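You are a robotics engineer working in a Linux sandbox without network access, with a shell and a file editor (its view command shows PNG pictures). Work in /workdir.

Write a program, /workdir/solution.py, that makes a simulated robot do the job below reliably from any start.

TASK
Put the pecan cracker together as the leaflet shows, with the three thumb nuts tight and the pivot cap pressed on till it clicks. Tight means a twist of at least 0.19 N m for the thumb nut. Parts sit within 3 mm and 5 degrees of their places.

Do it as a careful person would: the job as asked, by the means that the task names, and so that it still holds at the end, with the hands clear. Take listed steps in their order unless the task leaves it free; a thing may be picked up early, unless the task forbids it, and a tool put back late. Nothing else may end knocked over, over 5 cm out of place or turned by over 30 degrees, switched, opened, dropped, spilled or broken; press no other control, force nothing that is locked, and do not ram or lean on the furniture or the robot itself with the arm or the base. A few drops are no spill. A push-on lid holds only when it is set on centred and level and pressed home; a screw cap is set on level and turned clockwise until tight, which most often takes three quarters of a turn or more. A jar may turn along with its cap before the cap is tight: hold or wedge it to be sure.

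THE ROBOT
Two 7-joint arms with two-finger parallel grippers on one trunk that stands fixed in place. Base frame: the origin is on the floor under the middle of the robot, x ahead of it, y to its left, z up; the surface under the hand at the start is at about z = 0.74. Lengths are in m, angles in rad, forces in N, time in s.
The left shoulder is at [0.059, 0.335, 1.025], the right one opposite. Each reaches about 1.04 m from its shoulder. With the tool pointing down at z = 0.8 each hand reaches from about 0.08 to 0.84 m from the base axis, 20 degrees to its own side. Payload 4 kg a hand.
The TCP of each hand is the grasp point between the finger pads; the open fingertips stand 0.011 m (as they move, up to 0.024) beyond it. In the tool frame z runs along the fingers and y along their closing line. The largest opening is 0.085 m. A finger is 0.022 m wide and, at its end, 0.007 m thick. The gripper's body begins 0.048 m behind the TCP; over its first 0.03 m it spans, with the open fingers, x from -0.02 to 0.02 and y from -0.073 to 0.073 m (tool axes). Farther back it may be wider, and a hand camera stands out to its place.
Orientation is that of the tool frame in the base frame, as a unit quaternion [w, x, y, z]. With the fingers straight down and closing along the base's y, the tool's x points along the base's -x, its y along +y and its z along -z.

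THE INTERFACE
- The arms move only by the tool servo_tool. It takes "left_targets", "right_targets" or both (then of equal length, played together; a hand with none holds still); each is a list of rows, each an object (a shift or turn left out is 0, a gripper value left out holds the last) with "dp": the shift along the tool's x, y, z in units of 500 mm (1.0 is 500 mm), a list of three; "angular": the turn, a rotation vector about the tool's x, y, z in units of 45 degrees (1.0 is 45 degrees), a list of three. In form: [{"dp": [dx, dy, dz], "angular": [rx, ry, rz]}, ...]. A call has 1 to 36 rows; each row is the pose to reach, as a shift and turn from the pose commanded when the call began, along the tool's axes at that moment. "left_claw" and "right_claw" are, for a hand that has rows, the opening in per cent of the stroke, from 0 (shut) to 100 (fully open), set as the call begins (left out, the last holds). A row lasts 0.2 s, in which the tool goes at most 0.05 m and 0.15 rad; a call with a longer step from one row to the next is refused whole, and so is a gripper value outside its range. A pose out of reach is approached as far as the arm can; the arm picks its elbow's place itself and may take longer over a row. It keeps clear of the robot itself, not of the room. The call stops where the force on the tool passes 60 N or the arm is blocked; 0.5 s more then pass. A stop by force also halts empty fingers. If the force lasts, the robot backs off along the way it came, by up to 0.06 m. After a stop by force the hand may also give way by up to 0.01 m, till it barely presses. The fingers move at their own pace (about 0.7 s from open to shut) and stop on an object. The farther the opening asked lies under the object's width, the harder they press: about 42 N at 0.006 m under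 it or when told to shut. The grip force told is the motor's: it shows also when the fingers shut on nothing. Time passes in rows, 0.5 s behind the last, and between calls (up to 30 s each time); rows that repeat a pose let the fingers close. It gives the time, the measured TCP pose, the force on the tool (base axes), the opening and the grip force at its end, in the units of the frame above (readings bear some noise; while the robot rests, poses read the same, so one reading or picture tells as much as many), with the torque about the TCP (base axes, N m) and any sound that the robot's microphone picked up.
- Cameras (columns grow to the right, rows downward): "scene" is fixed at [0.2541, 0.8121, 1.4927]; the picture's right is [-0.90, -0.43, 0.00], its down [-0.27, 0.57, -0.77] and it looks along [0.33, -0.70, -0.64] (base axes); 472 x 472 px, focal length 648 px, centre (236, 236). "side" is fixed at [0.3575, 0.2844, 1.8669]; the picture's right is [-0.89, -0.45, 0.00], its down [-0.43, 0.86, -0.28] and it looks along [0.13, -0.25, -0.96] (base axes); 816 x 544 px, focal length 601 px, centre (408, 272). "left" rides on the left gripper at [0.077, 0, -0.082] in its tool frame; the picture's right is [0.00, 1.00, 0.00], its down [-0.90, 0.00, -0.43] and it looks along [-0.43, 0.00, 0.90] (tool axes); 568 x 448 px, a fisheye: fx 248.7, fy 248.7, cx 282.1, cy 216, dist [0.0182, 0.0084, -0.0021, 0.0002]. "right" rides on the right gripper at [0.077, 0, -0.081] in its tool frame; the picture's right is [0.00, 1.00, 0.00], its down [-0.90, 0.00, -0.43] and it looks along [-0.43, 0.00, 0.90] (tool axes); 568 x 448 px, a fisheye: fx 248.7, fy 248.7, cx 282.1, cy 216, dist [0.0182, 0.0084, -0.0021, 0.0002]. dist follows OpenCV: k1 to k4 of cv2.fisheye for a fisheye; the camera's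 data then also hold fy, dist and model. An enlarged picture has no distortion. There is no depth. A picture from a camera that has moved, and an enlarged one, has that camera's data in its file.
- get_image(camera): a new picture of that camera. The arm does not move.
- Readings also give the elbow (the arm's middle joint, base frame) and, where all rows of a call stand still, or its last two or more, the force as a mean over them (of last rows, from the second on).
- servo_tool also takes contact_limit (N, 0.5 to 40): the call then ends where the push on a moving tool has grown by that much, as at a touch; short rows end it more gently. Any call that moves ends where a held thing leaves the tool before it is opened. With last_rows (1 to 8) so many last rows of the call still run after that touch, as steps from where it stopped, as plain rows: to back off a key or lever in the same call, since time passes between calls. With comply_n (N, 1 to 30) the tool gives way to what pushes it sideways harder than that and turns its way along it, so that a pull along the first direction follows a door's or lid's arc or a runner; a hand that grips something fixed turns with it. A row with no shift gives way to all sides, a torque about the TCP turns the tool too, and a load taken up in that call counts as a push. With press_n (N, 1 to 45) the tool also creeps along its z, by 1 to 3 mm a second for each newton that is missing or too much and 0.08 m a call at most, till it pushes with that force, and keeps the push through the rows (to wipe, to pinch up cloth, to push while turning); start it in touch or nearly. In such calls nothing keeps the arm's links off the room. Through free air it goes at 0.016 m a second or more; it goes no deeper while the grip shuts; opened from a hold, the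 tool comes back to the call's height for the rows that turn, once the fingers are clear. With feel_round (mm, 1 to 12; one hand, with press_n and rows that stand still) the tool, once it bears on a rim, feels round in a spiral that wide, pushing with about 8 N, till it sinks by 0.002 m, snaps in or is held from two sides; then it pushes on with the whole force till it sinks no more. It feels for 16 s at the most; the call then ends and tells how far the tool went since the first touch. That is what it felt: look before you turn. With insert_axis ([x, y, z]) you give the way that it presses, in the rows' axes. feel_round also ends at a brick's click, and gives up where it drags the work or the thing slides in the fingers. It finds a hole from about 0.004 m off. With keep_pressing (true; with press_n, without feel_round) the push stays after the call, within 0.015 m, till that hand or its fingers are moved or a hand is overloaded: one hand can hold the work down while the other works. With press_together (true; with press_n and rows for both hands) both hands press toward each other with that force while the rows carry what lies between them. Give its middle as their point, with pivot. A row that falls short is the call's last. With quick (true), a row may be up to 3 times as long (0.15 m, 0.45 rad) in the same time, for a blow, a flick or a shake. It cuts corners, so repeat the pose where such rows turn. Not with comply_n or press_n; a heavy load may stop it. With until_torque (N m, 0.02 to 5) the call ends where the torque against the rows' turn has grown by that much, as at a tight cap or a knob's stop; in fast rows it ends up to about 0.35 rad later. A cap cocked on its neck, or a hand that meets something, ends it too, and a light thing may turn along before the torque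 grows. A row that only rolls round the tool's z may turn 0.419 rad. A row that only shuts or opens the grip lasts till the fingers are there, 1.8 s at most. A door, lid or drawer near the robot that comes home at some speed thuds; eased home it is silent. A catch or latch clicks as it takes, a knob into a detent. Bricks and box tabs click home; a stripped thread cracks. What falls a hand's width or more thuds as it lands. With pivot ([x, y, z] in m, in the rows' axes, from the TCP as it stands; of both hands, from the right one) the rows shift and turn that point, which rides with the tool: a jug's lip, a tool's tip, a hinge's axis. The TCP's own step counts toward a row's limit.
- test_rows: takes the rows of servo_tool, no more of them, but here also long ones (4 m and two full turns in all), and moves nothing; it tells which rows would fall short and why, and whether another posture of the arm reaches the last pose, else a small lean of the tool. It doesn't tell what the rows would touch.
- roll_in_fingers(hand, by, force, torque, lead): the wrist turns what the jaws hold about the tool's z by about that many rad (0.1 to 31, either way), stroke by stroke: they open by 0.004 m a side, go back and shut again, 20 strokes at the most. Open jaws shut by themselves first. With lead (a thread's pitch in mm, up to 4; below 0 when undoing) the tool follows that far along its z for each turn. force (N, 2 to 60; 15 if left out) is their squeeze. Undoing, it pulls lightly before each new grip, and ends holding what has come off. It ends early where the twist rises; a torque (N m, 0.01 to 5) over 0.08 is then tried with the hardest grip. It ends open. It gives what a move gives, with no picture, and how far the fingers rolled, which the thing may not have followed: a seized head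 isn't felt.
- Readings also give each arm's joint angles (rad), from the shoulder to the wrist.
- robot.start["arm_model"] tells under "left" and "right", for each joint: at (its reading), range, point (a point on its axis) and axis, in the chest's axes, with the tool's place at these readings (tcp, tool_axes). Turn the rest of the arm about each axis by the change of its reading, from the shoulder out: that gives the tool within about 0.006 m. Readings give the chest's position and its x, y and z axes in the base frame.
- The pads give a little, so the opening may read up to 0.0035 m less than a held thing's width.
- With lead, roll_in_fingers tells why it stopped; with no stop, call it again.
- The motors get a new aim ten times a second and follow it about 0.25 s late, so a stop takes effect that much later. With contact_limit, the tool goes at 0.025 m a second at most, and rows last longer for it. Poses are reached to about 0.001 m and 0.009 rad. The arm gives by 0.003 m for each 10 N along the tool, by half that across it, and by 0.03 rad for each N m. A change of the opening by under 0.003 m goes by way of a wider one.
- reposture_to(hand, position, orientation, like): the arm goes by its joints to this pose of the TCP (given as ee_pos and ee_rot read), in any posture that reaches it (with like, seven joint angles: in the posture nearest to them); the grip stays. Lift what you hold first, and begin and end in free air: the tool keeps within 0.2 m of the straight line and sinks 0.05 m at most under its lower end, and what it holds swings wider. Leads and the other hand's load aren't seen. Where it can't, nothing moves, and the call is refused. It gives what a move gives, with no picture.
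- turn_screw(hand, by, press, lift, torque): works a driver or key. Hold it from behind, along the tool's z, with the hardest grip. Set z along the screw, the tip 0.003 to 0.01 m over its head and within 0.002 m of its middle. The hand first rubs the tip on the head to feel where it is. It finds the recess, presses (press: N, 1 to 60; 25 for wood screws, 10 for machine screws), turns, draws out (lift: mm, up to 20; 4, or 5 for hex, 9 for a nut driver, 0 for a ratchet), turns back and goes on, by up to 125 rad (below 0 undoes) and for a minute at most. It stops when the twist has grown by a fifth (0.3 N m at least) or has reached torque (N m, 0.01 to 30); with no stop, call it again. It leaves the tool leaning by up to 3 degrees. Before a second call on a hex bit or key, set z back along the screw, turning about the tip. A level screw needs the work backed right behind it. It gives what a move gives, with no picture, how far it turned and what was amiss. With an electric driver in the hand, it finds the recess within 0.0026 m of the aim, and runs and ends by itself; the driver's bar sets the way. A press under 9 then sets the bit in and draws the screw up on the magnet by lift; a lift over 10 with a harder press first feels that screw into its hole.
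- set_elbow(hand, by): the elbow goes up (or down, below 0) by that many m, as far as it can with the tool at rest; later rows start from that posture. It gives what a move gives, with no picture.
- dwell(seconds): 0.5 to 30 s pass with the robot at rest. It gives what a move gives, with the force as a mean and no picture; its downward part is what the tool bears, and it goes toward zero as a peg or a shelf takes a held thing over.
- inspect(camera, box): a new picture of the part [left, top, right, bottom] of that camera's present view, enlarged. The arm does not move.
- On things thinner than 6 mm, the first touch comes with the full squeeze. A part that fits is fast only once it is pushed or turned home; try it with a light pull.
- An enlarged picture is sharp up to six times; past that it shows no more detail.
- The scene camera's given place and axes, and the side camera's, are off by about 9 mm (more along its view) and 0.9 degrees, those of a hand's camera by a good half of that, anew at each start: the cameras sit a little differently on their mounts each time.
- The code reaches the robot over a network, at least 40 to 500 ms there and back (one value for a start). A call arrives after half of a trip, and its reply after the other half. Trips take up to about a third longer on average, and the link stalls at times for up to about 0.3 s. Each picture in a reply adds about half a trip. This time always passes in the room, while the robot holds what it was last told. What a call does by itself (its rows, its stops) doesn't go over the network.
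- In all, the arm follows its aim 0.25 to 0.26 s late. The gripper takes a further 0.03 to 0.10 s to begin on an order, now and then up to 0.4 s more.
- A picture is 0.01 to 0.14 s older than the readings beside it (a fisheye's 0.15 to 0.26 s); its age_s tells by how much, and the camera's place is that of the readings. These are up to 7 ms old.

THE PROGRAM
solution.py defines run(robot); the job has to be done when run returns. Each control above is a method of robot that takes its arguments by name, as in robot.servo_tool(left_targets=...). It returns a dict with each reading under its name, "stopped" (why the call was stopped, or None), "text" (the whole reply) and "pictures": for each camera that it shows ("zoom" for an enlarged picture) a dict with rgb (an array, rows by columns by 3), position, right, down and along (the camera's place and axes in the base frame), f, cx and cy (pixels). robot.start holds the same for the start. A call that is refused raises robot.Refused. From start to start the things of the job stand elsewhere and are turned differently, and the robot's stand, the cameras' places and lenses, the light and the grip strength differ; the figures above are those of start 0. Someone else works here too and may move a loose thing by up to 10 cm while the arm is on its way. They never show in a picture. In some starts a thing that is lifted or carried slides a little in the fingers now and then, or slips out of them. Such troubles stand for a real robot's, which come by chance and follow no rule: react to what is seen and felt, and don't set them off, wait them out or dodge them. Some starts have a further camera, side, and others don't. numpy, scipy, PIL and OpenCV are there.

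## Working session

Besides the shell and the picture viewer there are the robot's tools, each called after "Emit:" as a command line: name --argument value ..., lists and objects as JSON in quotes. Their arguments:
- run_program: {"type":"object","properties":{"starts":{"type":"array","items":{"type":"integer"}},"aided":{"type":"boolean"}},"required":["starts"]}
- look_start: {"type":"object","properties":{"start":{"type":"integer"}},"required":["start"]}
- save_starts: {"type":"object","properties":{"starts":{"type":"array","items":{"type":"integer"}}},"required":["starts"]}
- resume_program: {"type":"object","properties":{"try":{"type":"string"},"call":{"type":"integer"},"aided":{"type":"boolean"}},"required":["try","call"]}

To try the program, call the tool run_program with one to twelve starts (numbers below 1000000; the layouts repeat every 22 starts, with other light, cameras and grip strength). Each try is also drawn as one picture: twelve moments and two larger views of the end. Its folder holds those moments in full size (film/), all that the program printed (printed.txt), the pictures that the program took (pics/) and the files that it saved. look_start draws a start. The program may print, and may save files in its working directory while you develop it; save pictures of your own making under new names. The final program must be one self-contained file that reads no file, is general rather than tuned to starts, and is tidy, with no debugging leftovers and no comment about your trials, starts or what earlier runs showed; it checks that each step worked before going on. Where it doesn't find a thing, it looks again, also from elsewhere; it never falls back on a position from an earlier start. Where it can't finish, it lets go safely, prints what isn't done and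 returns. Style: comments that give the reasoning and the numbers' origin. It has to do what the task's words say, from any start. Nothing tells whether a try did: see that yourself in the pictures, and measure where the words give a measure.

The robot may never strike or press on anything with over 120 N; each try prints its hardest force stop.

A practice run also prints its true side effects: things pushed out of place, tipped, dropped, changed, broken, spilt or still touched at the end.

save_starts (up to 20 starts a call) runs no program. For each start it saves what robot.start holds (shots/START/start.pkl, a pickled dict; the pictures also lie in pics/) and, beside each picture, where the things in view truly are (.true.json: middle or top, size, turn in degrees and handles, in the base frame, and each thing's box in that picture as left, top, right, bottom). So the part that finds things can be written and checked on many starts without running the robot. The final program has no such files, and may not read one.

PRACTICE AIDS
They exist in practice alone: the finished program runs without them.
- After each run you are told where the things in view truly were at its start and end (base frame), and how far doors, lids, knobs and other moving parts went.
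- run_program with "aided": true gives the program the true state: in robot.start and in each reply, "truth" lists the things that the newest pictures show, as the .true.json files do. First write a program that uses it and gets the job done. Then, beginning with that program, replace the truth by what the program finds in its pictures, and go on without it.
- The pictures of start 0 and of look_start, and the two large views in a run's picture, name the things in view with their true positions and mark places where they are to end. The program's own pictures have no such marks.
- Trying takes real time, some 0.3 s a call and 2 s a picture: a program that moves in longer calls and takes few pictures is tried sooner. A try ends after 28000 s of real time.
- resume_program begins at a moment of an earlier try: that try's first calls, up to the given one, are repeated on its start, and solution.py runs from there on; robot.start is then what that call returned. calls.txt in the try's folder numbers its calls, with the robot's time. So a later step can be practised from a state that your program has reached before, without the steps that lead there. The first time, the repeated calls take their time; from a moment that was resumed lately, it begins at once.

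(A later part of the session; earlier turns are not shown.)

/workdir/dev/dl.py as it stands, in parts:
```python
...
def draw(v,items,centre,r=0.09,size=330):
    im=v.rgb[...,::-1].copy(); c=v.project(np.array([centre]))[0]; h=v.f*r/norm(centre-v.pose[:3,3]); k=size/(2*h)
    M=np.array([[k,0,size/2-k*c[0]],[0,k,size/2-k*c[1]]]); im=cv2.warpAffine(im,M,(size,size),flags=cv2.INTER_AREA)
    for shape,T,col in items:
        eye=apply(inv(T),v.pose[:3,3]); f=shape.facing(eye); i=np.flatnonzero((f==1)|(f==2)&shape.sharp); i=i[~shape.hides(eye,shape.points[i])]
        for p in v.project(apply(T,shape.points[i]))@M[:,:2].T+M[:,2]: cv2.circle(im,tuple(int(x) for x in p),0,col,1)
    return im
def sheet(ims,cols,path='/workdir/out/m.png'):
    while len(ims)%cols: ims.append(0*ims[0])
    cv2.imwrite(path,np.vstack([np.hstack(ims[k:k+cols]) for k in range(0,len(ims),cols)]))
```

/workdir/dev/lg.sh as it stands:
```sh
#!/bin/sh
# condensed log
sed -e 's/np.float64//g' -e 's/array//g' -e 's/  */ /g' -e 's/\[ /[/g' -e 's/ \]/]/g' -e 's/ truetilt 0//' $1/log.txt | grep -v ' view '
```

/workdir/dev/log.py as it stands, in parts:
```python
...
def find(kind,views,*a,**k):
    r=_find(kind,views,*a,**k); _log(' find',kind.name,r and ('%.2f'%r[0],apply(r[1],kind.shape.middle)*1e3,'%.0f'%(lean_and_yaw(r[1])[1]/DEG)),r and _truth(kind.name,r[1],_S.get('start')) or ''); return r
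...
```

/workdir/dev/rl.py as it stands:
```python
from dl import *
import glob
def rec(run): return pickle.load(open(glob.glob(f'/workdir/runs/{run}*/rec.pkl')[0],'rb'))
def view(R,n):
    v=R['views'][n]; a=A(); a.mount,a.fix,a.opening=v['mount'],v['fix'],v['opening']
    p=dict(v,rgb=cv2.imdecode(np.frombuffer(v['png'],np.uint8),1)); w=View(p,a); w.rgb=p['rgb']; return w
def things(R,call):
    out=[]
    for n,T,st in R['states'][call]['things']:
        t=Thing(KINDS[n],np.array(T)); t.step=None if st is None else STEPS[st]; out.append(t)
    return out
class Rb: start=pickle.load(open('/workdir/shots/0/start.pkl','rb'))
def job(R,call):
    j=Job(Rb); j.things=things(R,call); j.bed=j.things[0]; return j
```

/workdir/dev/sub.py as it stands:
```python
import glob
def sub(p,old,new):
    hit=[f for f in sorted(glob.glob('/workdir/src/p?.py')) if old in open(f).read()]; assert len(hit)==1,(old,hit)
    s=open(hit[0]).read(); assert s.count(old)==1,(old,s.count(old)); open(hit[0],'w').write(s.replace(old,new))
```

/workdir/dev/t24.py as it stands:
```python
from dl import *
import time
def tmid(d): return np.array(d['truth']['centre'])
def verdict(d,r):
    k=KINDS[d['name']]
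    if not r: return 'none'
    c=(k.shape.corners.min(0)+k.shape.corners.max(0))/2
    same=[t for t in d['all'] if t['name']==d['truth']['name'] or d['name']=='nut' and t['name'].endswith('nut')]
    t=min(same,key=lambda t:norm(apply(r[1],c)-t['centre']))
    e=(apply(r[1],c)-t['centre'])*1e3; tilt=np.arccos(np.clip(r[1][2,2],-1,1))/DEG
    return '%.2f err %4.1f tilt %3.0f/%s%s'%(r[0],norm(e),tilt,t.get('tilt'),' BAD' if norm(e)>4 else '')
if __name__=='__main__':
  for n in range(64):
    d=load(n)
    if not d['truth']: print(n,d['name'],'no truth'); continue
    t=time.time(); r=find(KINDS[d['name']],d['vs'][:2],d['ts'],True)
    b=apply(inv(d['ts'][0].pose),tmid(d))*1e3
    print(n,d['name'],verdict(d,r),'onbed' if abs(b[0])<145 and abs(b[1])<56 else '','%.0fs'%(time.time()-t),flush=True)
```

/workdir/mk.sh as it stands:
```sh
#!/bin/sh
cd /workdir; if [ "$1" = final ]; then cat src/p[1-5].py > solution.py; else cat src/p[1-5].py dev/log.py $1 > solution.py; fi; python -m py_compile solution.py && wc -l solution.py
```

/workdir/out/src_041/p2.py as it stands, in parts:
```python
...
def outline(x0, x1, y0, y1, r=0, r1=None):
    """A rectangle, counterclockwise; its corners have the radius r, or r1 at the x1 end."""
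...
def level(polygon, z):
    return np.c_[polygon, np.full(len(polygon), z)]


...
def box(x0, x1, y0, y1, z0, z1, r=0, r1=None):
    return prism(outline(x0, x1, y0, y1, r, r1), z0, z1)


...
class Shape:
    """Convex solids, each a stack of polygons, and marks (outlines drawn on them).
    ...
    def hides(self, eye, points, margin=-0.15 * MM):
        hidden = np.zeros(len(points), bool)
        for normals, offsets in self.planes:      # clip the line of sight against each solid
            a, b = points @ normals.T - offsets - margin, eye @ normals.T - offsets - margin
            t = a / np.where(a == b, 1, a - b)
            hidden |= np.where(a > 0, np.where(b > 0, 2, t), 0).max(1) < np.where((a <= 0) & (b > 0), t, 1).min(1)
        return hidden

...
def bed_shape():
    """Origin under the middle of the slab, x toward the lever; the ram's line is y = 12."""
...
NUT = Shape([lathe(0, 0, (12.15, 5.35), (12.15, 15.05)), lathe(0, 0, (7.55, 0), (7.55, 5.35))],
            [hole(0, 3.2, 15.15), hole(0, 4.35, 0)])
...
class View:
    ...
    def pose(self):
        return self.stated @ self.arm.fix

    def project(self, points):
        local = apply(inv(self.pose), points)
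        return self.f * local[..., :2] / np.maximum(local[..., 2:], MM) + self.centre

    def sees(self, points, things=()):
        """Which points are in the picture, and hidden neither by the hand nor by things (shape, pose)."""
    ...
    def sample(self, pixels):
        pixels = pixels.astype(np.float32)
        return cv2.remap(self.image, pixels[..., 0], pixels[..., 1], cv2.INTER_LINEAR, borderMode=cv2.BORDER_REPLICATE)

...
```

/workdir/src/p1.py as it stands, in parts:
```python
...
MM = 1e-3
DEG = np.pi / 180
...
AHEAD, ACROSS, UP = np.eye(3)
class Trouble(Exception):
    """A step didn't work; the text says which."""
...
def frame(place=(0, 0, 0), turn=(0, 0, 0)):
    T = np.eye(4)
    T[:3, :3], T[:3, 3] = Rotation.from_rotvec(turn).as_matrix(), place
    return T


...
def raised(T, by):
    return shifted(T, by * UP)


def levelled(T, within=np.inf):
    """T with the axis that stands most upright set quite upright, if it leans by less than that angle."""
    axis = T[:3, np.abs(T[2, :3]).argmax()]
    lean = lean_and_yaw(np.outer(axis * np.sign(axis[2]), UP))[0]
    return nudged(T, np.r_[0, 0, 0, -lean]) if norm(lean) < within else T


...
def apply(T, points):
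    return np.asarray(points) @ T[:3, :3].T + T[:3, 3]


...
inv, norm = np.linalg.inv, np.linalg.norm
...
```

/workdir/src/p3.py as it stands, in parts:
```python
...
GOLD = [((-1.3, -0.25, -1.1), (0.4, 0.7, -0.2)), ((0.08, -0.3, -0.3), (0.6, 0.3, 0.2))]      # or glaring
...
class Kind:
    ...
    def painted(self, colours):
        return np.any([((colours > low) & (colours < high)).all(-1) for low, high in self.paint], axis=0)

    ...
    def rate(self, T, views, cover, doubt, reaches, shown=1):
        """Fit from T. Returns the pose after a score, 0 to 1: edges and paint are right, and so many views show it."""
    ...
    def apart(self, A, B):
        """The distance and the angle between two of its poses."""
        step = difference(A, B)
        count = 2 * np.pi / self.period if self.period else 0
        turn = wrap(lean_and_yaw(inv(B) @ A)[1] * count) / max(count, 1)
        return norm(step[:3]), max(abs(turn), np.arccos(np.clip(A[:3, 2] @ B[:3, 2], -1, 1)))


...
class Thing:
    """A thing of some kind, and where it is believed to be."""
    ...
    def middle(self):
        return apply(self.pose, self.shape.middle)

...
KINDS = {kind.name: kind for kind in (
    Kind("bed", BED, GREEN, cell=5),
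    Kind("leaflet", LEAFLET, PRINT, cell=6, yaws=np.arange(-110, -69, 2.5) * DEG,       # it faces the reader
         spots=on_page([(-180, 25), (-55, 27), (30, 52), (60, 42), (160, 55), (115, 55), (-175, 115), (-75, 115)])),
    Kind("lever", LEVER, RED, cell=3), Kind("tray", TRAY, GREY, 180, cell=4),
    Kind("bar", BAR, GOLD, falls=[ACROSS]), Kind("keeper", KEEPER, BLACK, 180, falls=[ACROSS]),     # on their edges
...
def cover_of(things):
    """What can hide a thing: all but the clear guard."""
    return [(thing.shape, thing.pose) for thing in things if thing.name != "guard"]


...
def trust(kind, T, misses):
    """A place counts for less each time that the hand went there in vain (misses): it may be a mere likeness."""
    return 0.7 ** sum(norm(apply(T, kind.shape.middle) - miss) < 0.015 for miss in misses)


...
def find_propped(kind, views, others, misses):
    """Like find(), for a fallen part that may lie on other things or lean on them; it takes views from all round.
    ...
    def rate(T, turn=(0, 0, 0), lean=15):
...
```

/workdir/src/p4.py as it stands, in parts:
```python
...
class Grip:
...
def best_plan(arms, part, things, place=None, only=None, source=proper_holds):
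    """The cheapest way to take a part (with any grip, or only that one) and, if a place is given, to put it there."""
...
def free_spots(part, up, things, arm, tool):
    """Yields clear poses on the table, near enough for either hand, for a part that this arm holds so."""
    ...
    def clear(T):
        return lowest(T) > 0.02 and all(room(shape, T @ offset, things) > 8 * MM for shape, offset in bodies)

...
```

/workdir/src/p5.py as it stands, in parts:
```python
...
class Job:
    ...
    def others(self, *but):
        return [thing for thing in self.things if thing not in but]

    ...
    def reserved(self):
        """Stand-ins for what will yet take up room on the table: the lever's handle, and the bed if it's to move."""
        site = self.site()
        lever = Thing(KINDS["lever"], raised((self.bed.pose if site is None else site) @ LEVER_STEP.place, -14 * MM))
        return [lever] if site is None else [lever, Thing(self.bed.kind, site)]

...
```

```bash
cd /workdir/dev; cat > t29.py <<'E'
from rl import *
R=rec('043_start612'); j=job(R,195); part=min((t for t in j.things if t.name=='nut'),key=lambda t:norm(t.middle[:2]-(0.37,-0.09)))
part.pose=R['fits'][54]['T']; part.pose=levelled(part.pose)
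print([(t.name,(t.middle[:2]*1e3).round()) for t in j.things]); th=j.others(part)
pick=best_plan(j.arms,part,th); print(pick.cost,pick.arm.name,pick.up)
n=0
for spot in free_spots(part,pick.up,th+j.reserved(),pick.arm,pick.tool):
    p=best_plan(j.arms,Thing(part.kind,spot),th); n+=1
    if n<200 and (n<12 or p.cost<8): print(n,spot[:2,3]*1e3,'axis %.0f'%(np.arctan2(spot[1,2],spot[0,2])/DEG),'%.1f'%p.cost)
print(n)
E
python t29.py | head -50; cat > t30.py <<'E'
from rl import *
R=rec('043_start611'); vs=[view(R,n) for n in (46,47,48)]; th=things(R,157); 
nut=min((t for t in th if t.name=='nut'),key=lambda t:norm(t.middle[:2]-(0.44,-0.337))); th.remove(nut)
k=KINDS['nut']; print(find(k,vs,th,True)[0]); r=find_propped(k,vs,th,[]); print(r[0],r[1][2,:3])
best=[]
for a in range(0,360,45):
    p=frame(nut.middle); T=p@frame(turn=39*DEG*np.array([np.cos(a*DEG),np.sin(a*DEG),0]))@inv(p)@nut.pose
    s,T=k.rate(raised(T,0.002),vs,cover_of(th),(10,10,10,15,15,10),(8,5,3,2,1,0.8),3); best.append((s,T)); print(a,'%.2f %.0f'%(s,np.arccos(T[2,2])/DEG),end='; ')
T=max(best,key=first)[1]
sheet([draw(v,[(NUT,X,(255,0,255))],nut.middle,0.03,280) for X in (nut.pose,T) for v in vs],6)
E
python t30.py
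```

```text
[('bed', array([509.,  -9.])), ('leaflet', array([937.,  -1.])), ('anvil', array([405.,  19.])), ('lever', array([ 753., -258.])), ('tray', array([ 549., -289.])), ('bar', array([ 670., -233.])), ('keeper', array([774., -10.])), ('ram', array([669., 202.])), ('guard', array([471., 199.])), ('nut', array([ 780., -111.])), ('nut', array([ 640., -325.])), ('nut', array([369., -89.])), ('cap', array([705., -65.]))]
8.0 right [1. 0. 0.]
1 [369.  -97.5] axis 83 8.0
2 [371.  -82.5] axis -97 8.0
3 [346.3  85.8] axis 146 8.0
4 [333.7  94.2] axis -34 8.0
5 [334.3 -94.9] axis 41 8.0
6 [339.4 -97.6] axis 86 8.0
7 [332.4 -89.4] axis -4 8.0
8 [344.9 -95.7] axis 131 8.0
9 [335.1 -84.3] axis -49 8.0
10 [347.6 -90.6] axis 176 8.0
11 [340.6 -82.4] axis -94 8.0
90 [ 492.5 -112.8] axis -109 0.5
147 [ 527.1 -122.6] axis 160 2.6
148 [ 522.6 -112.9] axis -110 1.0
149 [549.4  82.4] axis 86 0.0
157 [ 492.9 -143. ] axis -112 1.3
173 [ 367.5 -187.2] axis 71 1.7
196 [549.7 112.4] axis 88 2.7
369
0.761010469186128
0.7987374825036176 [-0. -0.  1.]
0 0.76 9; 45 0.74 5; 90 0.76 19; 135 0.72 24; 180 0.78 12; 225 0.83 37; 270 0.87 40; 315 0.72 15; 
```

View /workdir/out/m.png

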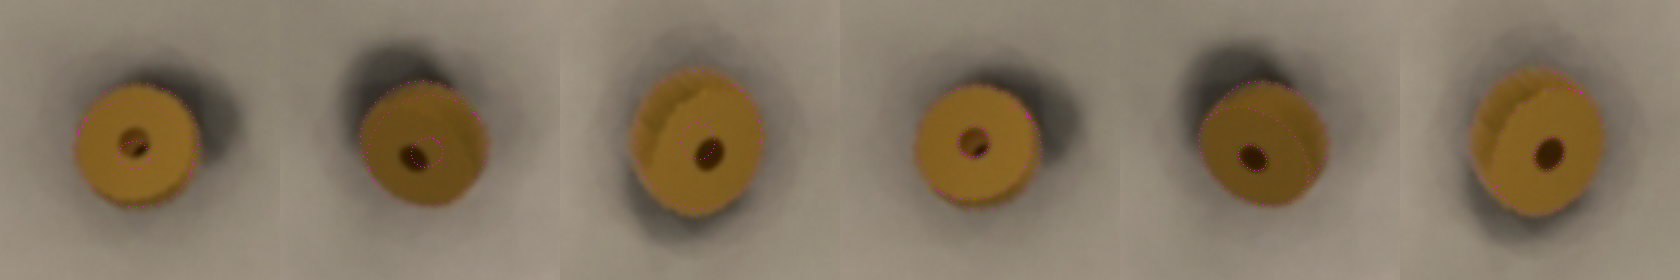

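```bash
cd /workdir/dev; cat > e47.py <<'E'
from sub import sub
sub('','''    return Shape(solids, [level(outline(-129.25, -38.85, -49.2, -32.85), 14.3)])
''','''    return Shape(solids, [LABEL.solids[0][1]])
''')
sub('','''BED = bed_shape()
''','''LABEL = Shape([box(-129.25, -38.85, -49.2, -32.85, 13.8, 14.3)])       # on the bed
BED = bed_shape()
''')
sub('','''        points = apply(T, self.spots)
        hits = np.concatenate([self.painted(view.sample(view.project(points)[None])[0])[view.sees(points, cover)]
                               for view in views])
        paint = hits.sum() / max(len(hits), 4)      # a sliver beside what hides it may be just that thing's edge
''','''        hits = np.concatenate([self.paint_seen(T, view, cover) for view in views])
        paint = hits.sum() / max(len(hits), 4)      # a sliver beside what hides it may be just that thing's edge
''')
sub('','''    def rate(self, T, views, cover''','''    def paint_seen(self, T, view, cover):
        """Of each spot in sight, whether it has the paint. Gold that shows before the bed's gold label tells nothing."""
        points, eye = apply(T, self.spots), view.pose[:3, 3]
        telling = view.sees(points, cover)
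        for shape, bed in cover:
            if shape is BED and self.paint is GOLD:
                telling &= ~LABEL.hides(apply(inv(bed), eye), apply(inv(bed), 2 * points - eye), MM)
        return self.painted(view.sample(view.project(points)[None])[0])[telling]

    def rate(self, T, views, cover''')
sub('','''        return (0 if sunk or toppling or known else score * trust(kind, T, misses)), T
''','''        return (0 if sunk or toppling or known else score), T
''')
sub('','''    turns = (0, 0, 0), (18, 0, 0), (-18, 0, 0), (0, 18, 0), (0, -18, 0), (0, 0, 180)
    for count in 4, 2:
        found = [max((rate(T, turn) for turn in turns), key=first)
                 for _, T in sorted(found, key=first, reverse=True)[:count]]
    score, T = max(found, key=first, default=(0, None))
    if score < 0.6:
        return None
    even = rate(levelled(T), lean=0.2)      # a slight lean shows poorly, so it must fit much better to be believed
    return score, even[1] if even[0] > score - 0.12 else T
''','''    for leans in (18, -18, 36, -36), (18, -18):
        turns = [0 * UP, 180 * UP] + [lean * axis for lean in leans for axis in (AHEAD, ACROSS)]
        found = [max((rate(T, turn) for turn in turns), key=first)
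                 for _, T in sorted(found, key=first, reverse=True)[:4]]
    score, T = max((match for match in found if match[0] > 0.6), default=(0, None),
                   key=lambda match: match[0] * trust(kind, match[1], misses))
    if not score or score * trust(kind, T, misses) < 0.4:
        return None
    even = rate(levelled(T), lean=0.2)      # a slight lean shows poorly, so it must fit much better to be believed
    margin = 0.12 if kind.apart(T, even[1])[1] < 15 * DEG else 0.03
    return score * trust(kind, T, misses), even[1] if even[0] > score - margin else T
''')
sub('','''        if not found:
            raise Trouble(f"no {kind.name} is to be seen")''','''        if not found:
            self.misses[kind.name].clear()      # so it may be at one of those places after all
            raise Trouble(f"no {kind.name} is to be seen")''')
sub('','''len(spots) >= (7 if min(spots, key=first)[0] < 8 else 40):''','''len(spots) >= 7 and min(spots, key=first)[0] < 8:''')
E
python e47.py; python t30.py; echo; grep -h "PLAN.*direct" ../runs/0[34]*/log.txt | awk '{for(i=1;i<NF;i++) if($i=="cost" && $(i+1)>=7.5) print $3,$(i+1)}' | sort | uniq -c | head; OMP_NUM_THREADS=1 OPENBLAS_NUM_THREADS=1 timeout 560 python t28.py 1 4 5 7 10 17 21 22 24 27 28 31 34 37 38 41 44 45 47 49 50 52 55 58 59 62 9 16 30 33 14 6 | cut -c1-100
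```

```text
0.761010469186128
0.8851725789619358 [ 0.6 -0.1  0.8]
0 0.76 9; 45 0.74 5; 90 0.76 19; 135 0.72 24; 180 0.78 12; 225 0.83 37; 270 0.87 40; 315 0.72 15; 
1 nut 0.85 err  1.2 tilt 180/180 z 0.4 | right grip 25 cost 8.0 tool tilt 0 staged
4 nut 0.79 err  1.3 tilt   0/0 z 14.7 | left grip 24 cost 7.8 tool tilt 0 staged
5 nut 0.84 err  0.9 tilt 180/180 z 0.2 | right grip 25 cost 8.8 tool tilt 0 staged
7 bar 0.88 err  0.9 tilt   0/0 z 14.1 | left grip 18 cost 2.0 tool tilt 0 direct
10 bar 0.79 err  1.6 tilt   0/0 z 15.7 | right grip 79 cost 11.7 tool tilt 22 staged
17 bar 0.75 err  0.8 tilt  18/18 z 0.9 | right grip 18 cost 5.0 tool tilt 6 staged
21 nut 0.67 err  1.4 tilt 180/180 z 0.5 | right grip 25 cost 0.0 tool tilt 65 staged
22 nut 0.69 err  1.1 tilt   0/2 z 45.5 | left grip 25 cost 3.8 tool tilt 8 direct
24 bar 0.87 err  1.1 tilt   0/0 z -0.5 | left grip 18 cost 0.0 tool tilt 0 direct
27 nut 0.83 err  0.4 tilt   0/0 z -0.3 | left grip 25 cost 1.8 tool tilt 0 direct
28 nut 0.78 err  0.9 tilt 180/180 z -0.2 | right grip 25 cost 0.0 tool tilt 65 staged
31 bar 0.86 err  1.0 tilt  11/11 z 14.2 | left grip 18 cost 2.4 tool tilt 11 staged
34 bar 0.76 err  0.8 tilt   0/0 z 14.4 | right grip 79 cost 6.7 tool tilt 0 staged
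37 nut 0.63 err  1.0 tilt  65/62 z 15.0 | right grip 25 cost 2.6 tool tilt 41 staged
38 nut 0.82 err  1.1 tilt  90/90 z 0.1 | left grip 25 cost 0.0 tool tilt 65 staged
41 bar 0.89 err  1.0 tilt  90/90 z -0.5 | left grip 79 cost 16.4 tool tilt 28 staged
44 nut 0.83 err  0.9 tilt   0/5 z 28.3 | left grip 25 cost 2.8 tool tilt 4 direct
45 nut 0.82 err  1.1 tilt   0/0 z 14.3 | left grip 25 cost 2.5 tool tilt 0 direct
47 bar 0.93 err  1.2 tilt   0/180 z 0.1 | left grip 18 cost 1.3 tool tilt 0 direct
49 nut 0.73 err  1.2 tilt  90/90 z 14.2 | left grip 15 cost 4.6 tool tilt 0 staged
50 nut 0.77 err  0.6 tilt 180/180 z 14.1 | right grip 25 cost 3.2 tool tilt 65 staged
52 bar 0.80 err  0.9 tilt   0/0 z 14.0 | right grip 18 cost 5.0 tool tilt 12 direct
55 nut 0.85 err  1.3 tilt   0/0 z 14.4 | left grip 25 cost 2.7 tool tilt 0 direct
58 nut 0.77 err  0.9 tilt   0/0 z 14.2 | left grip 25 cost 4.2 tool tilt 8 direct
59 nut 0.79 err  0.5 tilt   0/0 z 13.6 | left grip 25 cost 4.8 tool tilt 0 direct
62 bar 0.89 err  0.8 tilt   0/180 z 14.1 | right grip 79 cost 6.4 tool tilt 0 staged
9 cap 0.45 err  2.5 tilt  90/0 z 0.0 | right grip 20 cost 11.3 tool tilt 12 staged
16 cap 0.65 err 174.1 tilt  90/90 BAD z 18.0 | 
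30 cap 0.87 err  2.2 tilt   0/0 z 22.1 | left grip 20 cost 0.0 tool tilt 0 direct
33 cap 0.73 err  2.2 tilt   0/0 z 12.1 | right grip 20 cost 2.9 tool tilt 0 direct
14 keeper 0.89 err  1.7 tilt  21/20 z 0.0 | left grip 27 cost 1.5 tool tilt 21 staged
6 lever 0.82 err  1.1 tilt  42/40 z 0.4 | NOPLAN neither hand can get at the lever
```

```bash
cd /workdir; ./mk.sh out/drops2.py
```

```text
1732 solution.py
```

Emit:
run_program --starts '[611,612,615,616]' --aided true

```text
start 611: the program crashed; ended at 5394 s after 1440 calls; force stops 0; side effects: ck nut2 on the floor; picture: runs/044_start611/film.png
truly, at the start (base frame, m): cracker bed middle [0.406, 0.123, 0.769], turned 66.0 degrees; anvil block middle [0.578, -0.016, 0.753], turned 25.0 degrees; ram middle [0.678, -0.146, 0.76], turned 49.0 degrees; keeper plate middle [0.681, 0.077, 0.745], turned 178.0 degrees; cracker lever middle [0.776, -0.127, 0.76], turned 83.0 degrees; connecting bar middle [0.533, -0.213, 0.745], turned -33.0 degrees; shell guard middle [0.698, 0.205, 0.76], turned -60.0 degrees; thumb nut middle [0.44, -0.337, 0.747], turned 135.0 degrees; thumb nut middle [0.666, -0.362, 0.747], turned 53.0 degrees; thumb nut middle [0.446, -0.43, 0.747], turned 72.0 degrees; pivot cap middle [0.638, -0.457, 0.748], turned 145.0 degrees; parts tray middle [0.55, -0.39, 0.745], turned -90.0 degrees
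truly, at the end (base frame, m): cracker bed middle [0.408, 0.121, 0.769], turned 67.0 degrees; anvil block middle [0.355, 0.026, 0.767], turned 68.0 degrees; ram middle [0.393, 0.118, 0.774], turned 67.0 degrees; keeper plate middle [0.393, 0.115, 0.78], turned -113.0 degrees; cracker lever middle [0.776, -0.127, 0.76], turned 83.0 degrees; connecting bar middle [0.533, -0.213, 0.745], turned -33.0 degrees; shell guard middle [0.698, 0.205, 0.76], turned -60.0 degrees; thumb nut middle [0.353, 0.021, 0.787], turned -49.0 degrees; thumb nut middle [0.367, 0.127, 0.792], turned -125.0 degrees; thumb nut middle [-0.044, 0.263, 0.007], turned 73.0 degrees; pivot cap middle [0.638, -0.457, 0.748], turned 145.0 degrees; parts tray middle [0.55, -0.39, 0.745], turned -90.0 degrees
Trouble: (rig) dropped the anvil.
Trouble: (rig) dropped the nut.
Trouble: (rig) dropped the ram.
Trouble: (rig) dropped the keeper.
Trouble: (rig) dropped the nut.
Trouble: no nut is to be seen.
Trouble: no nut is to be seen.
Trouble: no nut is to be seen.
Trouble: the nut isn't where it was.
Trouble: the nut slipped out of the fingers.
Trouble: no nut is to be seen.
Trouble: no nut is to be seen.
Trouble: the nut isn't where it was.
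Not done: nut, lever, cap, bar, guard.
Traceback (most recent call last):
  File "solution.py", line 1732, in run
    if robot.start.get('truth'): raise SystemError('practice rig')
                                 ^^^^^^^^^^^^^^^^^^^^^^^^^^^^^^^^^
SystemError: practice rig

start 612: the program crashed; ended at 2407 s after 812 calls; force stops 0; side effects: none; picture: runs/044_start612/film.png
truly, at the start (base frame, m): cracker bed middle [0.51, -0.008, 0.769], turned -8.0 degrees; anvil block middle [0.558, 0.276, 0.753], turned -134.0 degrees; ram middle [0.67, 0.203, 0.76], turned -176.0 degrees; keeper plate middle [0.774, -0.01, 0.745], turned 172.0 degrees; cracker lever middle [0.754, -0.258, 0.76], turned -88.0 degrees; connecting bar middle [0.67, -0.233, 0.745], turned 44.0 degrees; shell guard middle [0.419, 0.132, 0.76], turned -36.0 degrees; thumb nut middle [0.781, -0.111, 0.747], turned -14.0 degrees; thumb nut middle [0.363, -0.217, 0.747], turned 64.0 degrees; thumb nut middle [0.64, -0.326, 0.747], turned -171.0 degrees; pivot cap middle [0.706, -0.065, 0.748], turned 35.0 degrees; parts tray middle [0.55, -0.29, 0.745], turned -90.0 degrees
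truly, at the end (base frame, m): cracker bed middle [0.51, -0.008, 0.769], turned -8.0 degrees; anvil block middle [0.406, 0.02, 0.767], turned -8.0 degrees; ram middle [0.503, 0.005, 0.774], turned -9.0 degrees; keeper plate middle [0.502, 0.006, 0.78], turned 171.0 degrees; cracker lever middle [0.663, -0.036, 0.774], turned -8.0 degrees; connecting bar middle [0.565, -0.005, 0.779], turned -9.0 degrees; shell guard middle [0.453, 0.013, 0.774], turned 172.0 degrees; thumb nut middle [0.506, 0.033, 0.792], turned -114.0 degrees; thumb nut middle [0.4, 0.02, 0.787], turned 1.0 degrees; thumb nut middle [0.498, -0.022, 0.792], turned 78.0 degrees; pivot cap middle [0.591, -0.038, 0.783], turned 156.0 degrees; parts tray middle [0.55, -0.29, 0.745], turned -90.0 degrees
Trouble: (rig) dropped the anvil.
Trouble: (rig) dropped the nut.
Trouble: (rig) dropped the ram.
Trouble: the fingers didn't close on the ram.
Trouble: (rig) dropped the keeper.
Trouble: (rig) dropped the nut.
Trouble: (rig) dropped the lever.
Trouble: (rig) dropped the cap.
Trouble: (rig) dropped the bar.
Trouble: (rig) dropped the guard.
The cracker is assembled.
Traceback (most recent call last):
  File "solution.py", line 1732, in run
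    if robot.start.get('truth'): raise SystemError('practice rig')
                                 ^^^^^^^^^^^^^^^^^^^^^^^^^^^^^^^^^
SystemError: practice rig

start 615: the program crashed; ended at 1314 s after 373 calls; force stops 0; side effects: none; picture: runs/044_start615/film.png
truly, at the start (base frame, m): cracker bed middle [0.45, 0.038, 0.769], turned 79.0 degrees; anvil block middle [0.711, 0.075, 0.753], turned -89.0 degrees; ram middle [0.697, 0.241, 0.76], turned -37.0 degrees; keeper plate middle [0.784, 0.229, 0.745], turned -27.0 degrees; cracker lever middle [0.728, -0.129, 0.76], turned -164.0 degrees; connecting bar middle [0.621, 0.062, 0.745], turned -174.0 degrees; shell guard middle [0.578, 0.286, 0.76], turned -120.0 degrees; thumb nut middle [0.745, -0.4, 0.747], turned 119.0 degrees; thumb nut middle [0.412, -0.254, 0.747], turned -97.0 degrees; thumb nut middle [0.697, -0.007, 0.747], turned -21.0 degrees; pivot cap middle [0.744, -0.291, 0.748], turned 109.0 degrees; parts tray middle [0.55, -0.29, 0.745], turned -90.0 degrees
truly, at the end (base frame, m): cracker bed middle [0.449, 0.038, 0.769], turned 79.0 degrees; anvil block middle [0.417, -0.065, 0.767], turned 79.0 degrees; ram middle [0.425, 0.004, 0.781], turned 90.0 degrees; keeper plate middle [0.784, 0.229, 0.745], turned -27.0 degrees; cracker lever middle [0.728, -0.129, 0.76], turned -164.0 degrees; connecting bar middle [0.621, 0.062, 0.745], turned -174.0 degrees; shell guard middle [0.578, 0.286, 0.76], turned -120.0 degrees; thumb nut middle [0.745, -0.4, 0.747], turned 119.0 degrees; thumb nut middle [0.416, -0.071, 0.787], turned 82.0 degrees; thumb nut middle [0.697, -0.007, 0.747], turned -21.0 degrees; pivot cap middle [0.744, -0.291, 0.748], turned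 109.0 degrees; parts tray middle [0.55, -0.29, 0.745], turned -90.0 degrees
Trouble: (rig) dropped the anvil.
Trouble: the nut slipped out of the fingers.
Trouble: (rig) dropped the ram.
Trouble: neither hand can get at the ram.
Trouble: neither hand can get at the ram.
Trouble: neither hand can get at the ram.
Trouble: neither hand can get at the ram.
Trouble: neither hand can get at the ram.
Trouble: neither hand can get at the ram.
Trouble: the ram isn't where it was.
Not done: ram, keeper, nut, nut, lever, cap, bar, guard.
Traceback (most recent call last):
  File "solution.py", line 1732, in run
    if robot.start.get('truth'): raise SystemError('practice rig')
                                 ^^^^^^^^^^^^^^^^^^^^^^^^^^^^^^^^^
SystemError: practice rig

start 616: the program crashed; ended at 3231 s after 1073 calls; force stops 0; side effects: none; picture: runs/044_start616/film.png
truly, at the start (base frame, m): cracker bed middle [0.65, 0.063, 0.769], turned -35.0 degrees; anvil block middle [0.714, 0.293, 0.753], turned -170.0 degrees; ram middle [0.78, 0.267, 0.76], turned -97.0 degrees; keeper plate middle [0.628, 0.243, 0.745], turned -116.0 degrees; cracker lever middle [0.806, -0.291, 0.76], turned -176.0 degrees; connecting bar middle [0.503, -0.113, 0.745], turned -34.0 degrees; shell guard middle [0.674, 0.396, 0.76], turned -59.0 degrees; thumb nut middle [0.672, -0.108, 0.747], turned 39.0 degrees; thumb nut middle [0.401, -0.224, 0.747], turned 168.0 degrees; thumb nut middle [0.463, -0.214, 0.747], turned 15.0 degrees; pivot cap middle [0.597, -0.136, 0.748], turned 15.0 degrees; parts tray middle [0.55, -0.29, 0.745], turned -90.0 degrees
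truly, at the end (base frame, m): cracker bed middle [0.65, 0.063, 0.769], turned -35.0 degrees; anvil block middle [0.57, 0.134, 0.767], turned -35.0 degrees; ram middle [0.651, 0.077, 0.774], turned -35.0 degrees; keeper plate middle [0.649, 0.078, 0.78], turned 145.0 degrees; cracker lever middle [0.774, -0.032, 0.774], turned -35.0 degrees; connecting bar middle [0.702, 0.041, 0.779], turned -36.0 degrees; shell guard middle [0.608, 0.106, 0.774], turned 145.0 degrees; thumb nut middle [0.565, 0.138, 0.787], turned 88.0 degrees; thumb nut middle [0.633, 0.055, 0.792], turned -21.0 degrees; thumb nut middle [0.665, 0.101, 0.792], turned 21.0 degrees; pivot cap middle [0.709, 0.0, 0.783], turned -2.0 degrees; parts tray middle [0.55, -0.29, 0.745], turned -90.0 degrees
Trouble: (rig) dropped the anvil.
Trouble: the anvil slipped out of the fingers.
Trouble: (rig) dropped the nut.
Trouble: the nut slipped out of the fingers.
Trouble: the nut slipped out of the fingers.
Trouble: the nut slipped out of the fingers.
Trouble: (rig) dropped the ram.
Trouble: the ram slipped out of the fingers.
Trouble: (rig) dropped the keeper.
Trouble: (rig) dropped the nut.
Trouble: the nut slipped out of the fingers.
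Trouble: (rig) dropped the lever.
Trouble: (rig) dropped the cap.
Trouble: the fingers didn't close on the cap.
Trouble: neither hand can get at the cap.
Trouble: (rig) dropped the bar.
Trouble: (rig) dropped the guard.
The cracker is assembled.
Traceback (most recent call last):
  File "solution.py", line 1732, in run
    if robot.start.get('truth'): raise SystemError('practice rig')
                                 ^^^^^^^^^^^^^^^^^^^^^^^^^^^^^^^^^
SystemError: practice rig
```

```bash
cd /workdir; cp out/final_041.py solution.py; sh dev/lg.sh runs/044_start611 | grep -n "slipped" | head -2; sh dev/lg.sh runs/044_start611 | grep -B26 "TROUBLE the nut slipped" | grep -v "find nut None" | cut -c1-200 | tail -18; echo; sh dev/lg.sh runs/044_start615 | sed -n '/DROP ram/,$p' | grep "ROUND\|MOUNT\|find ram" | cut -c1-170 | head -9; echo;  sh dev/lg.sh runs/044_start616 | sed -n '/DROP cap/,/DROP bar/p' | grep "ROUND\|PLAN\|TROUBLE\|see_loose" | cut -c1-170
```

```text
1120:4736 TROUBLE the nut slipped out of the fingers
4614 play l 36 t=3627 goal [580. 450. 940.] off [-0.1 0. -0.3] 0.2 open 85.0 G0 F [0. 0. 0.1] M [-0.01 0. -0.03] q567 0.4 1.2 2.2 
4619 play l 21 t=3632 goal [580. 450. 940.] off [0. -0.1 0.2] 0.2 open 85.0 G0 F [0. 0.4 -0.2] M [0. -0.01 0.03] q567 0.1 1.2 0.5 
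4625 play l 21 t=3637 goal [580. 450. 940.] off [0.2 -0.5 -0.1] 0.1 open 85.0 G0 F [0.5 0.2 0.] M [0.02 0.01 -0.01] q567 -0.2 1.2 -1.3 
4639 ROUND nut None [(([-112., 13., 47.]), 0), (([-9., 40., 52.]), 0), (([-54., 469., -733.]), 180)]
4653 play l 36 t=3658 goal [742.8 447.1 939.2] off [-0.32 -0.65 -0.04] 0.2 open 85.0 G0 F [0.3 -0.6 -1.] M [-0.01 0.02 0.] q567 0.4 1.5 2.4 
4659 play l 21 t=3663 goal [742.8 447.1 939.2] off [0.18 -0.05 0.16] 0.3 open 85.0 G0 F [-0.1 0.5 -0.4] M [0.01 0.05 0.01] q567 0.2 1.5 0.5 
4665 play l 21 t=3668 goal [742.8 447.1 939.2] off [-0.32 -0.35 0.16] 0.1 open 85.0 G0 F [1. -0.2 1.] M [-0.01 0.03 -0.01] q567 -0.1 1.5 -1.4 
4679 ROUND nut None [(([-112., 13., 47.]), 0), (([-9., 40., 52.]), 0), (([-54., 469., -733.]), 180)]
4684 PLAN nut right grip [8. 0. -3.] 24.3 tilt 28 cost 7.6 staged
4704 play l 36 t=3693 goal [400. 450. 1080.] off [0.1 0.4 0.2] 0.2 open 85.0 G0 F [0.3 -0.5 -0.7] M [0. -0.03 -0.01] q567 0.1 1.4 2.6 
4710 play r 31 t=3700 goal [330. 41.6 855.5] off [0.37 -0.11 0.36] 0.1 open 85.4 G0 F [-0.4 1.4 0.7] M [0.02 0.03 -0.02] q567 0.6 1.3 -2.1 
4712 fit#101 see_loose nut v [365] q 0.69 seen 0.06 moved [-0.22 -0.86 -0.] [-0. -0. 0.84] lean 57.8 err [-12.03 6.34 -3.03] yaw 0
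4713 play r 2 t=3701 goal [322.4 49.7 831.8] off [0.04 -0.49 -0.11] 0.2 open 34.6 G0 F [-0.6 -0.2 -0.1] M [0.01 -0.04 0.] q567 0.6 1.3 -2.1 
4715 play r 12 t=3704 goal [329.8 40.8 795.5] off [0.3 -0.16 -0.04] 0.2 open 34.6 G0 F [-0.9 -1.1 0.6] M [-0.02 -0.02 0.] q567 0.7 1.2 -2.1 conta=8 
4728 play r 3 t=3710 goal [329.9 40.7 795.5] off [-1.76 3.25 1.87] 0.5 open 22.5 G35 F [-2.3 4.4 1.1] M [0.14 -0.14 -0.24] q567 0.7 1.2 -2.1 
4728 SET_DOWN call 1021
4736 play r 25 t=3715 goal [458.9 -37.6 817.6] off [-0.72 0.58 -0.17] 0.2 open 0.0 G27 F [-0.2 -0.2 -0.1] M [-0.03 0.04 -0.04] q567 0.8 1.2 0.1 
4736 TROUBLE the nut slipped out of the fingers

 935 find ram ('0.40', ([767.78, 646.04, 749.99]), '92') err [64.03 456.93 9.99] yaw 97
 959 find ram None 
 980 ROUND ram ('0.88', ([-37.87, 16.83, 41.02]), ([0.23, -0.69, 0.68])) [(([-37., 18., 41.]), 48)]
 985 MOUNT ram call 221
1052 find ram ('0.46', ([724.31, 627.08, 750.]), '-0') err [33.48 385.04 10.] yaw 29
1074 find ram None 
1098 ROUND ram ('0.87', ([-31.98, 2.75, 27.13]), ([0.24, 0.69, -0.68])) [(([-37., 18., 41.]), 48)]
1105 MOUNT ram call 245
1172 find ram None 

3340 TROUBLE (rig) dropped the cap
3409 ROUND cap ('0.67', ([61.92, -34.51, 25.93]), ([-0.36, 0.15, 0.92])) [(([61., -34., 22.]), 180)]
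3409 PLAN cap left grip [0. 0. 6.] 20.0 tilt 65 cost 3.2 staged
3419 fit#193 see_loose cap v [202] q 0.86 seen 0.11 moved [-0.43 0.27 0.01] [-0. 0.01 1.71] lean 180.0 err [0.31 -0.69 14.93] yaw 0 truetilt 180
3452 PLAN cap right grip [0. 0. 6.] 20.0 tilt 65 cost 0.3 staged
3475 fit#241 see_loose cap v [204] q 0.64 seen 0.13 moved [1.04 2.48 0.01] [-0.01 -0. -0.58] lean 90.0 err [-0.08 10.2 11.01] yaw 0 truetilt 90
3475 PLAN cap left grip [0. 0. 6.] 20.0 tilt 0 cost 8.0 staged
3489 fit#242 see_loose cap v [205] q 0.75 seen 0.14 moved [0.46 -3.94 -0.01] [0. -0.01 2.81] lean 90.0 err [-5.96 -0.44 10.99] yaw 0 truetilt 90
3495 TROUBLE the fingers didn't close on the cap
3570 ROUND cap ('0.72', ([155.46, 115.21, 21.35]), ([-0.2 , 0.18, 0.96])) [(([-170., -197., 9.]), 90)]
3573 TROUBLE neither hand can get at the cap
3652 ROUND cap ('0.52', ([214.26, -11.19, 10.27]), ([1., 0., 0.])) [(([-170., -197., 10.]), 90)]
3657 PLAN cap right grip [0. 0. 6.] 20.0 tilt 65 cost 0.2 staged
3677 fit#247 see_loose cap v [226] q 0.63 seen 0.13 moved [0.11 2.62 -0.01] [-0. -0. -3.86] lean 90.0 err [-0.01 10.08 13.98] yaw 0 truetilt 90
3678 PLAN cap left grip [0. 0. 6.] 20.0 tilt 0 cost 8.0 staged
3691 fit#248 see_loose cap v [227] q 0.62 seen 0.13 moved [1.75 -1.96 -0.] [-0. 0. 6.81] lean 90.0 err [7.7 2.34 14.] yaw 0 truetilt 90
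3696 PLAN cap right grip [0. 0. 6.] 20.0 tilt 65 cost 0.3 staged
3708 fit#249 see_loose cap v [228] q 0.91 seen 0.13 moved [-0.41 3.07 -0.01] [0. -0. 1.08] lean 90.0 err [-0.33 11.26 13.98] yaw 0 truetilt 90
3732 PLAN cap right grip [0. 0. 3.] 20.0 tilt 4 cost 3.2 direct
3748 fit#251 see_loose cap v [230] q 0.92 seen 0.14 moved [-0.66 2.04 0.02] [0. -0.01 -0.95] lean 0.0 err [0.34 0.04 0.02] yaw 0
3799 PLAN bar left grip [0. 0. 2.2] 18.700000000000003 tilt 0 cost 1.7 direct
3810 fit#260 see_loose bar v [235] q 0.98 seen 0.26 moved [0.12 0.54 0.07] [0.01 0.03 0.12] lean 0.0 err [0.47 -0.06 0.35] yaw 0
3810 fit#261 see_loose bar v [235] q 0.91 seen 0.26 moved [-0.09 0.68 -0.03] [-0.01 -0. 0.12] lean 0.0 err [0.1 0.19 0.25] yaw -180
```

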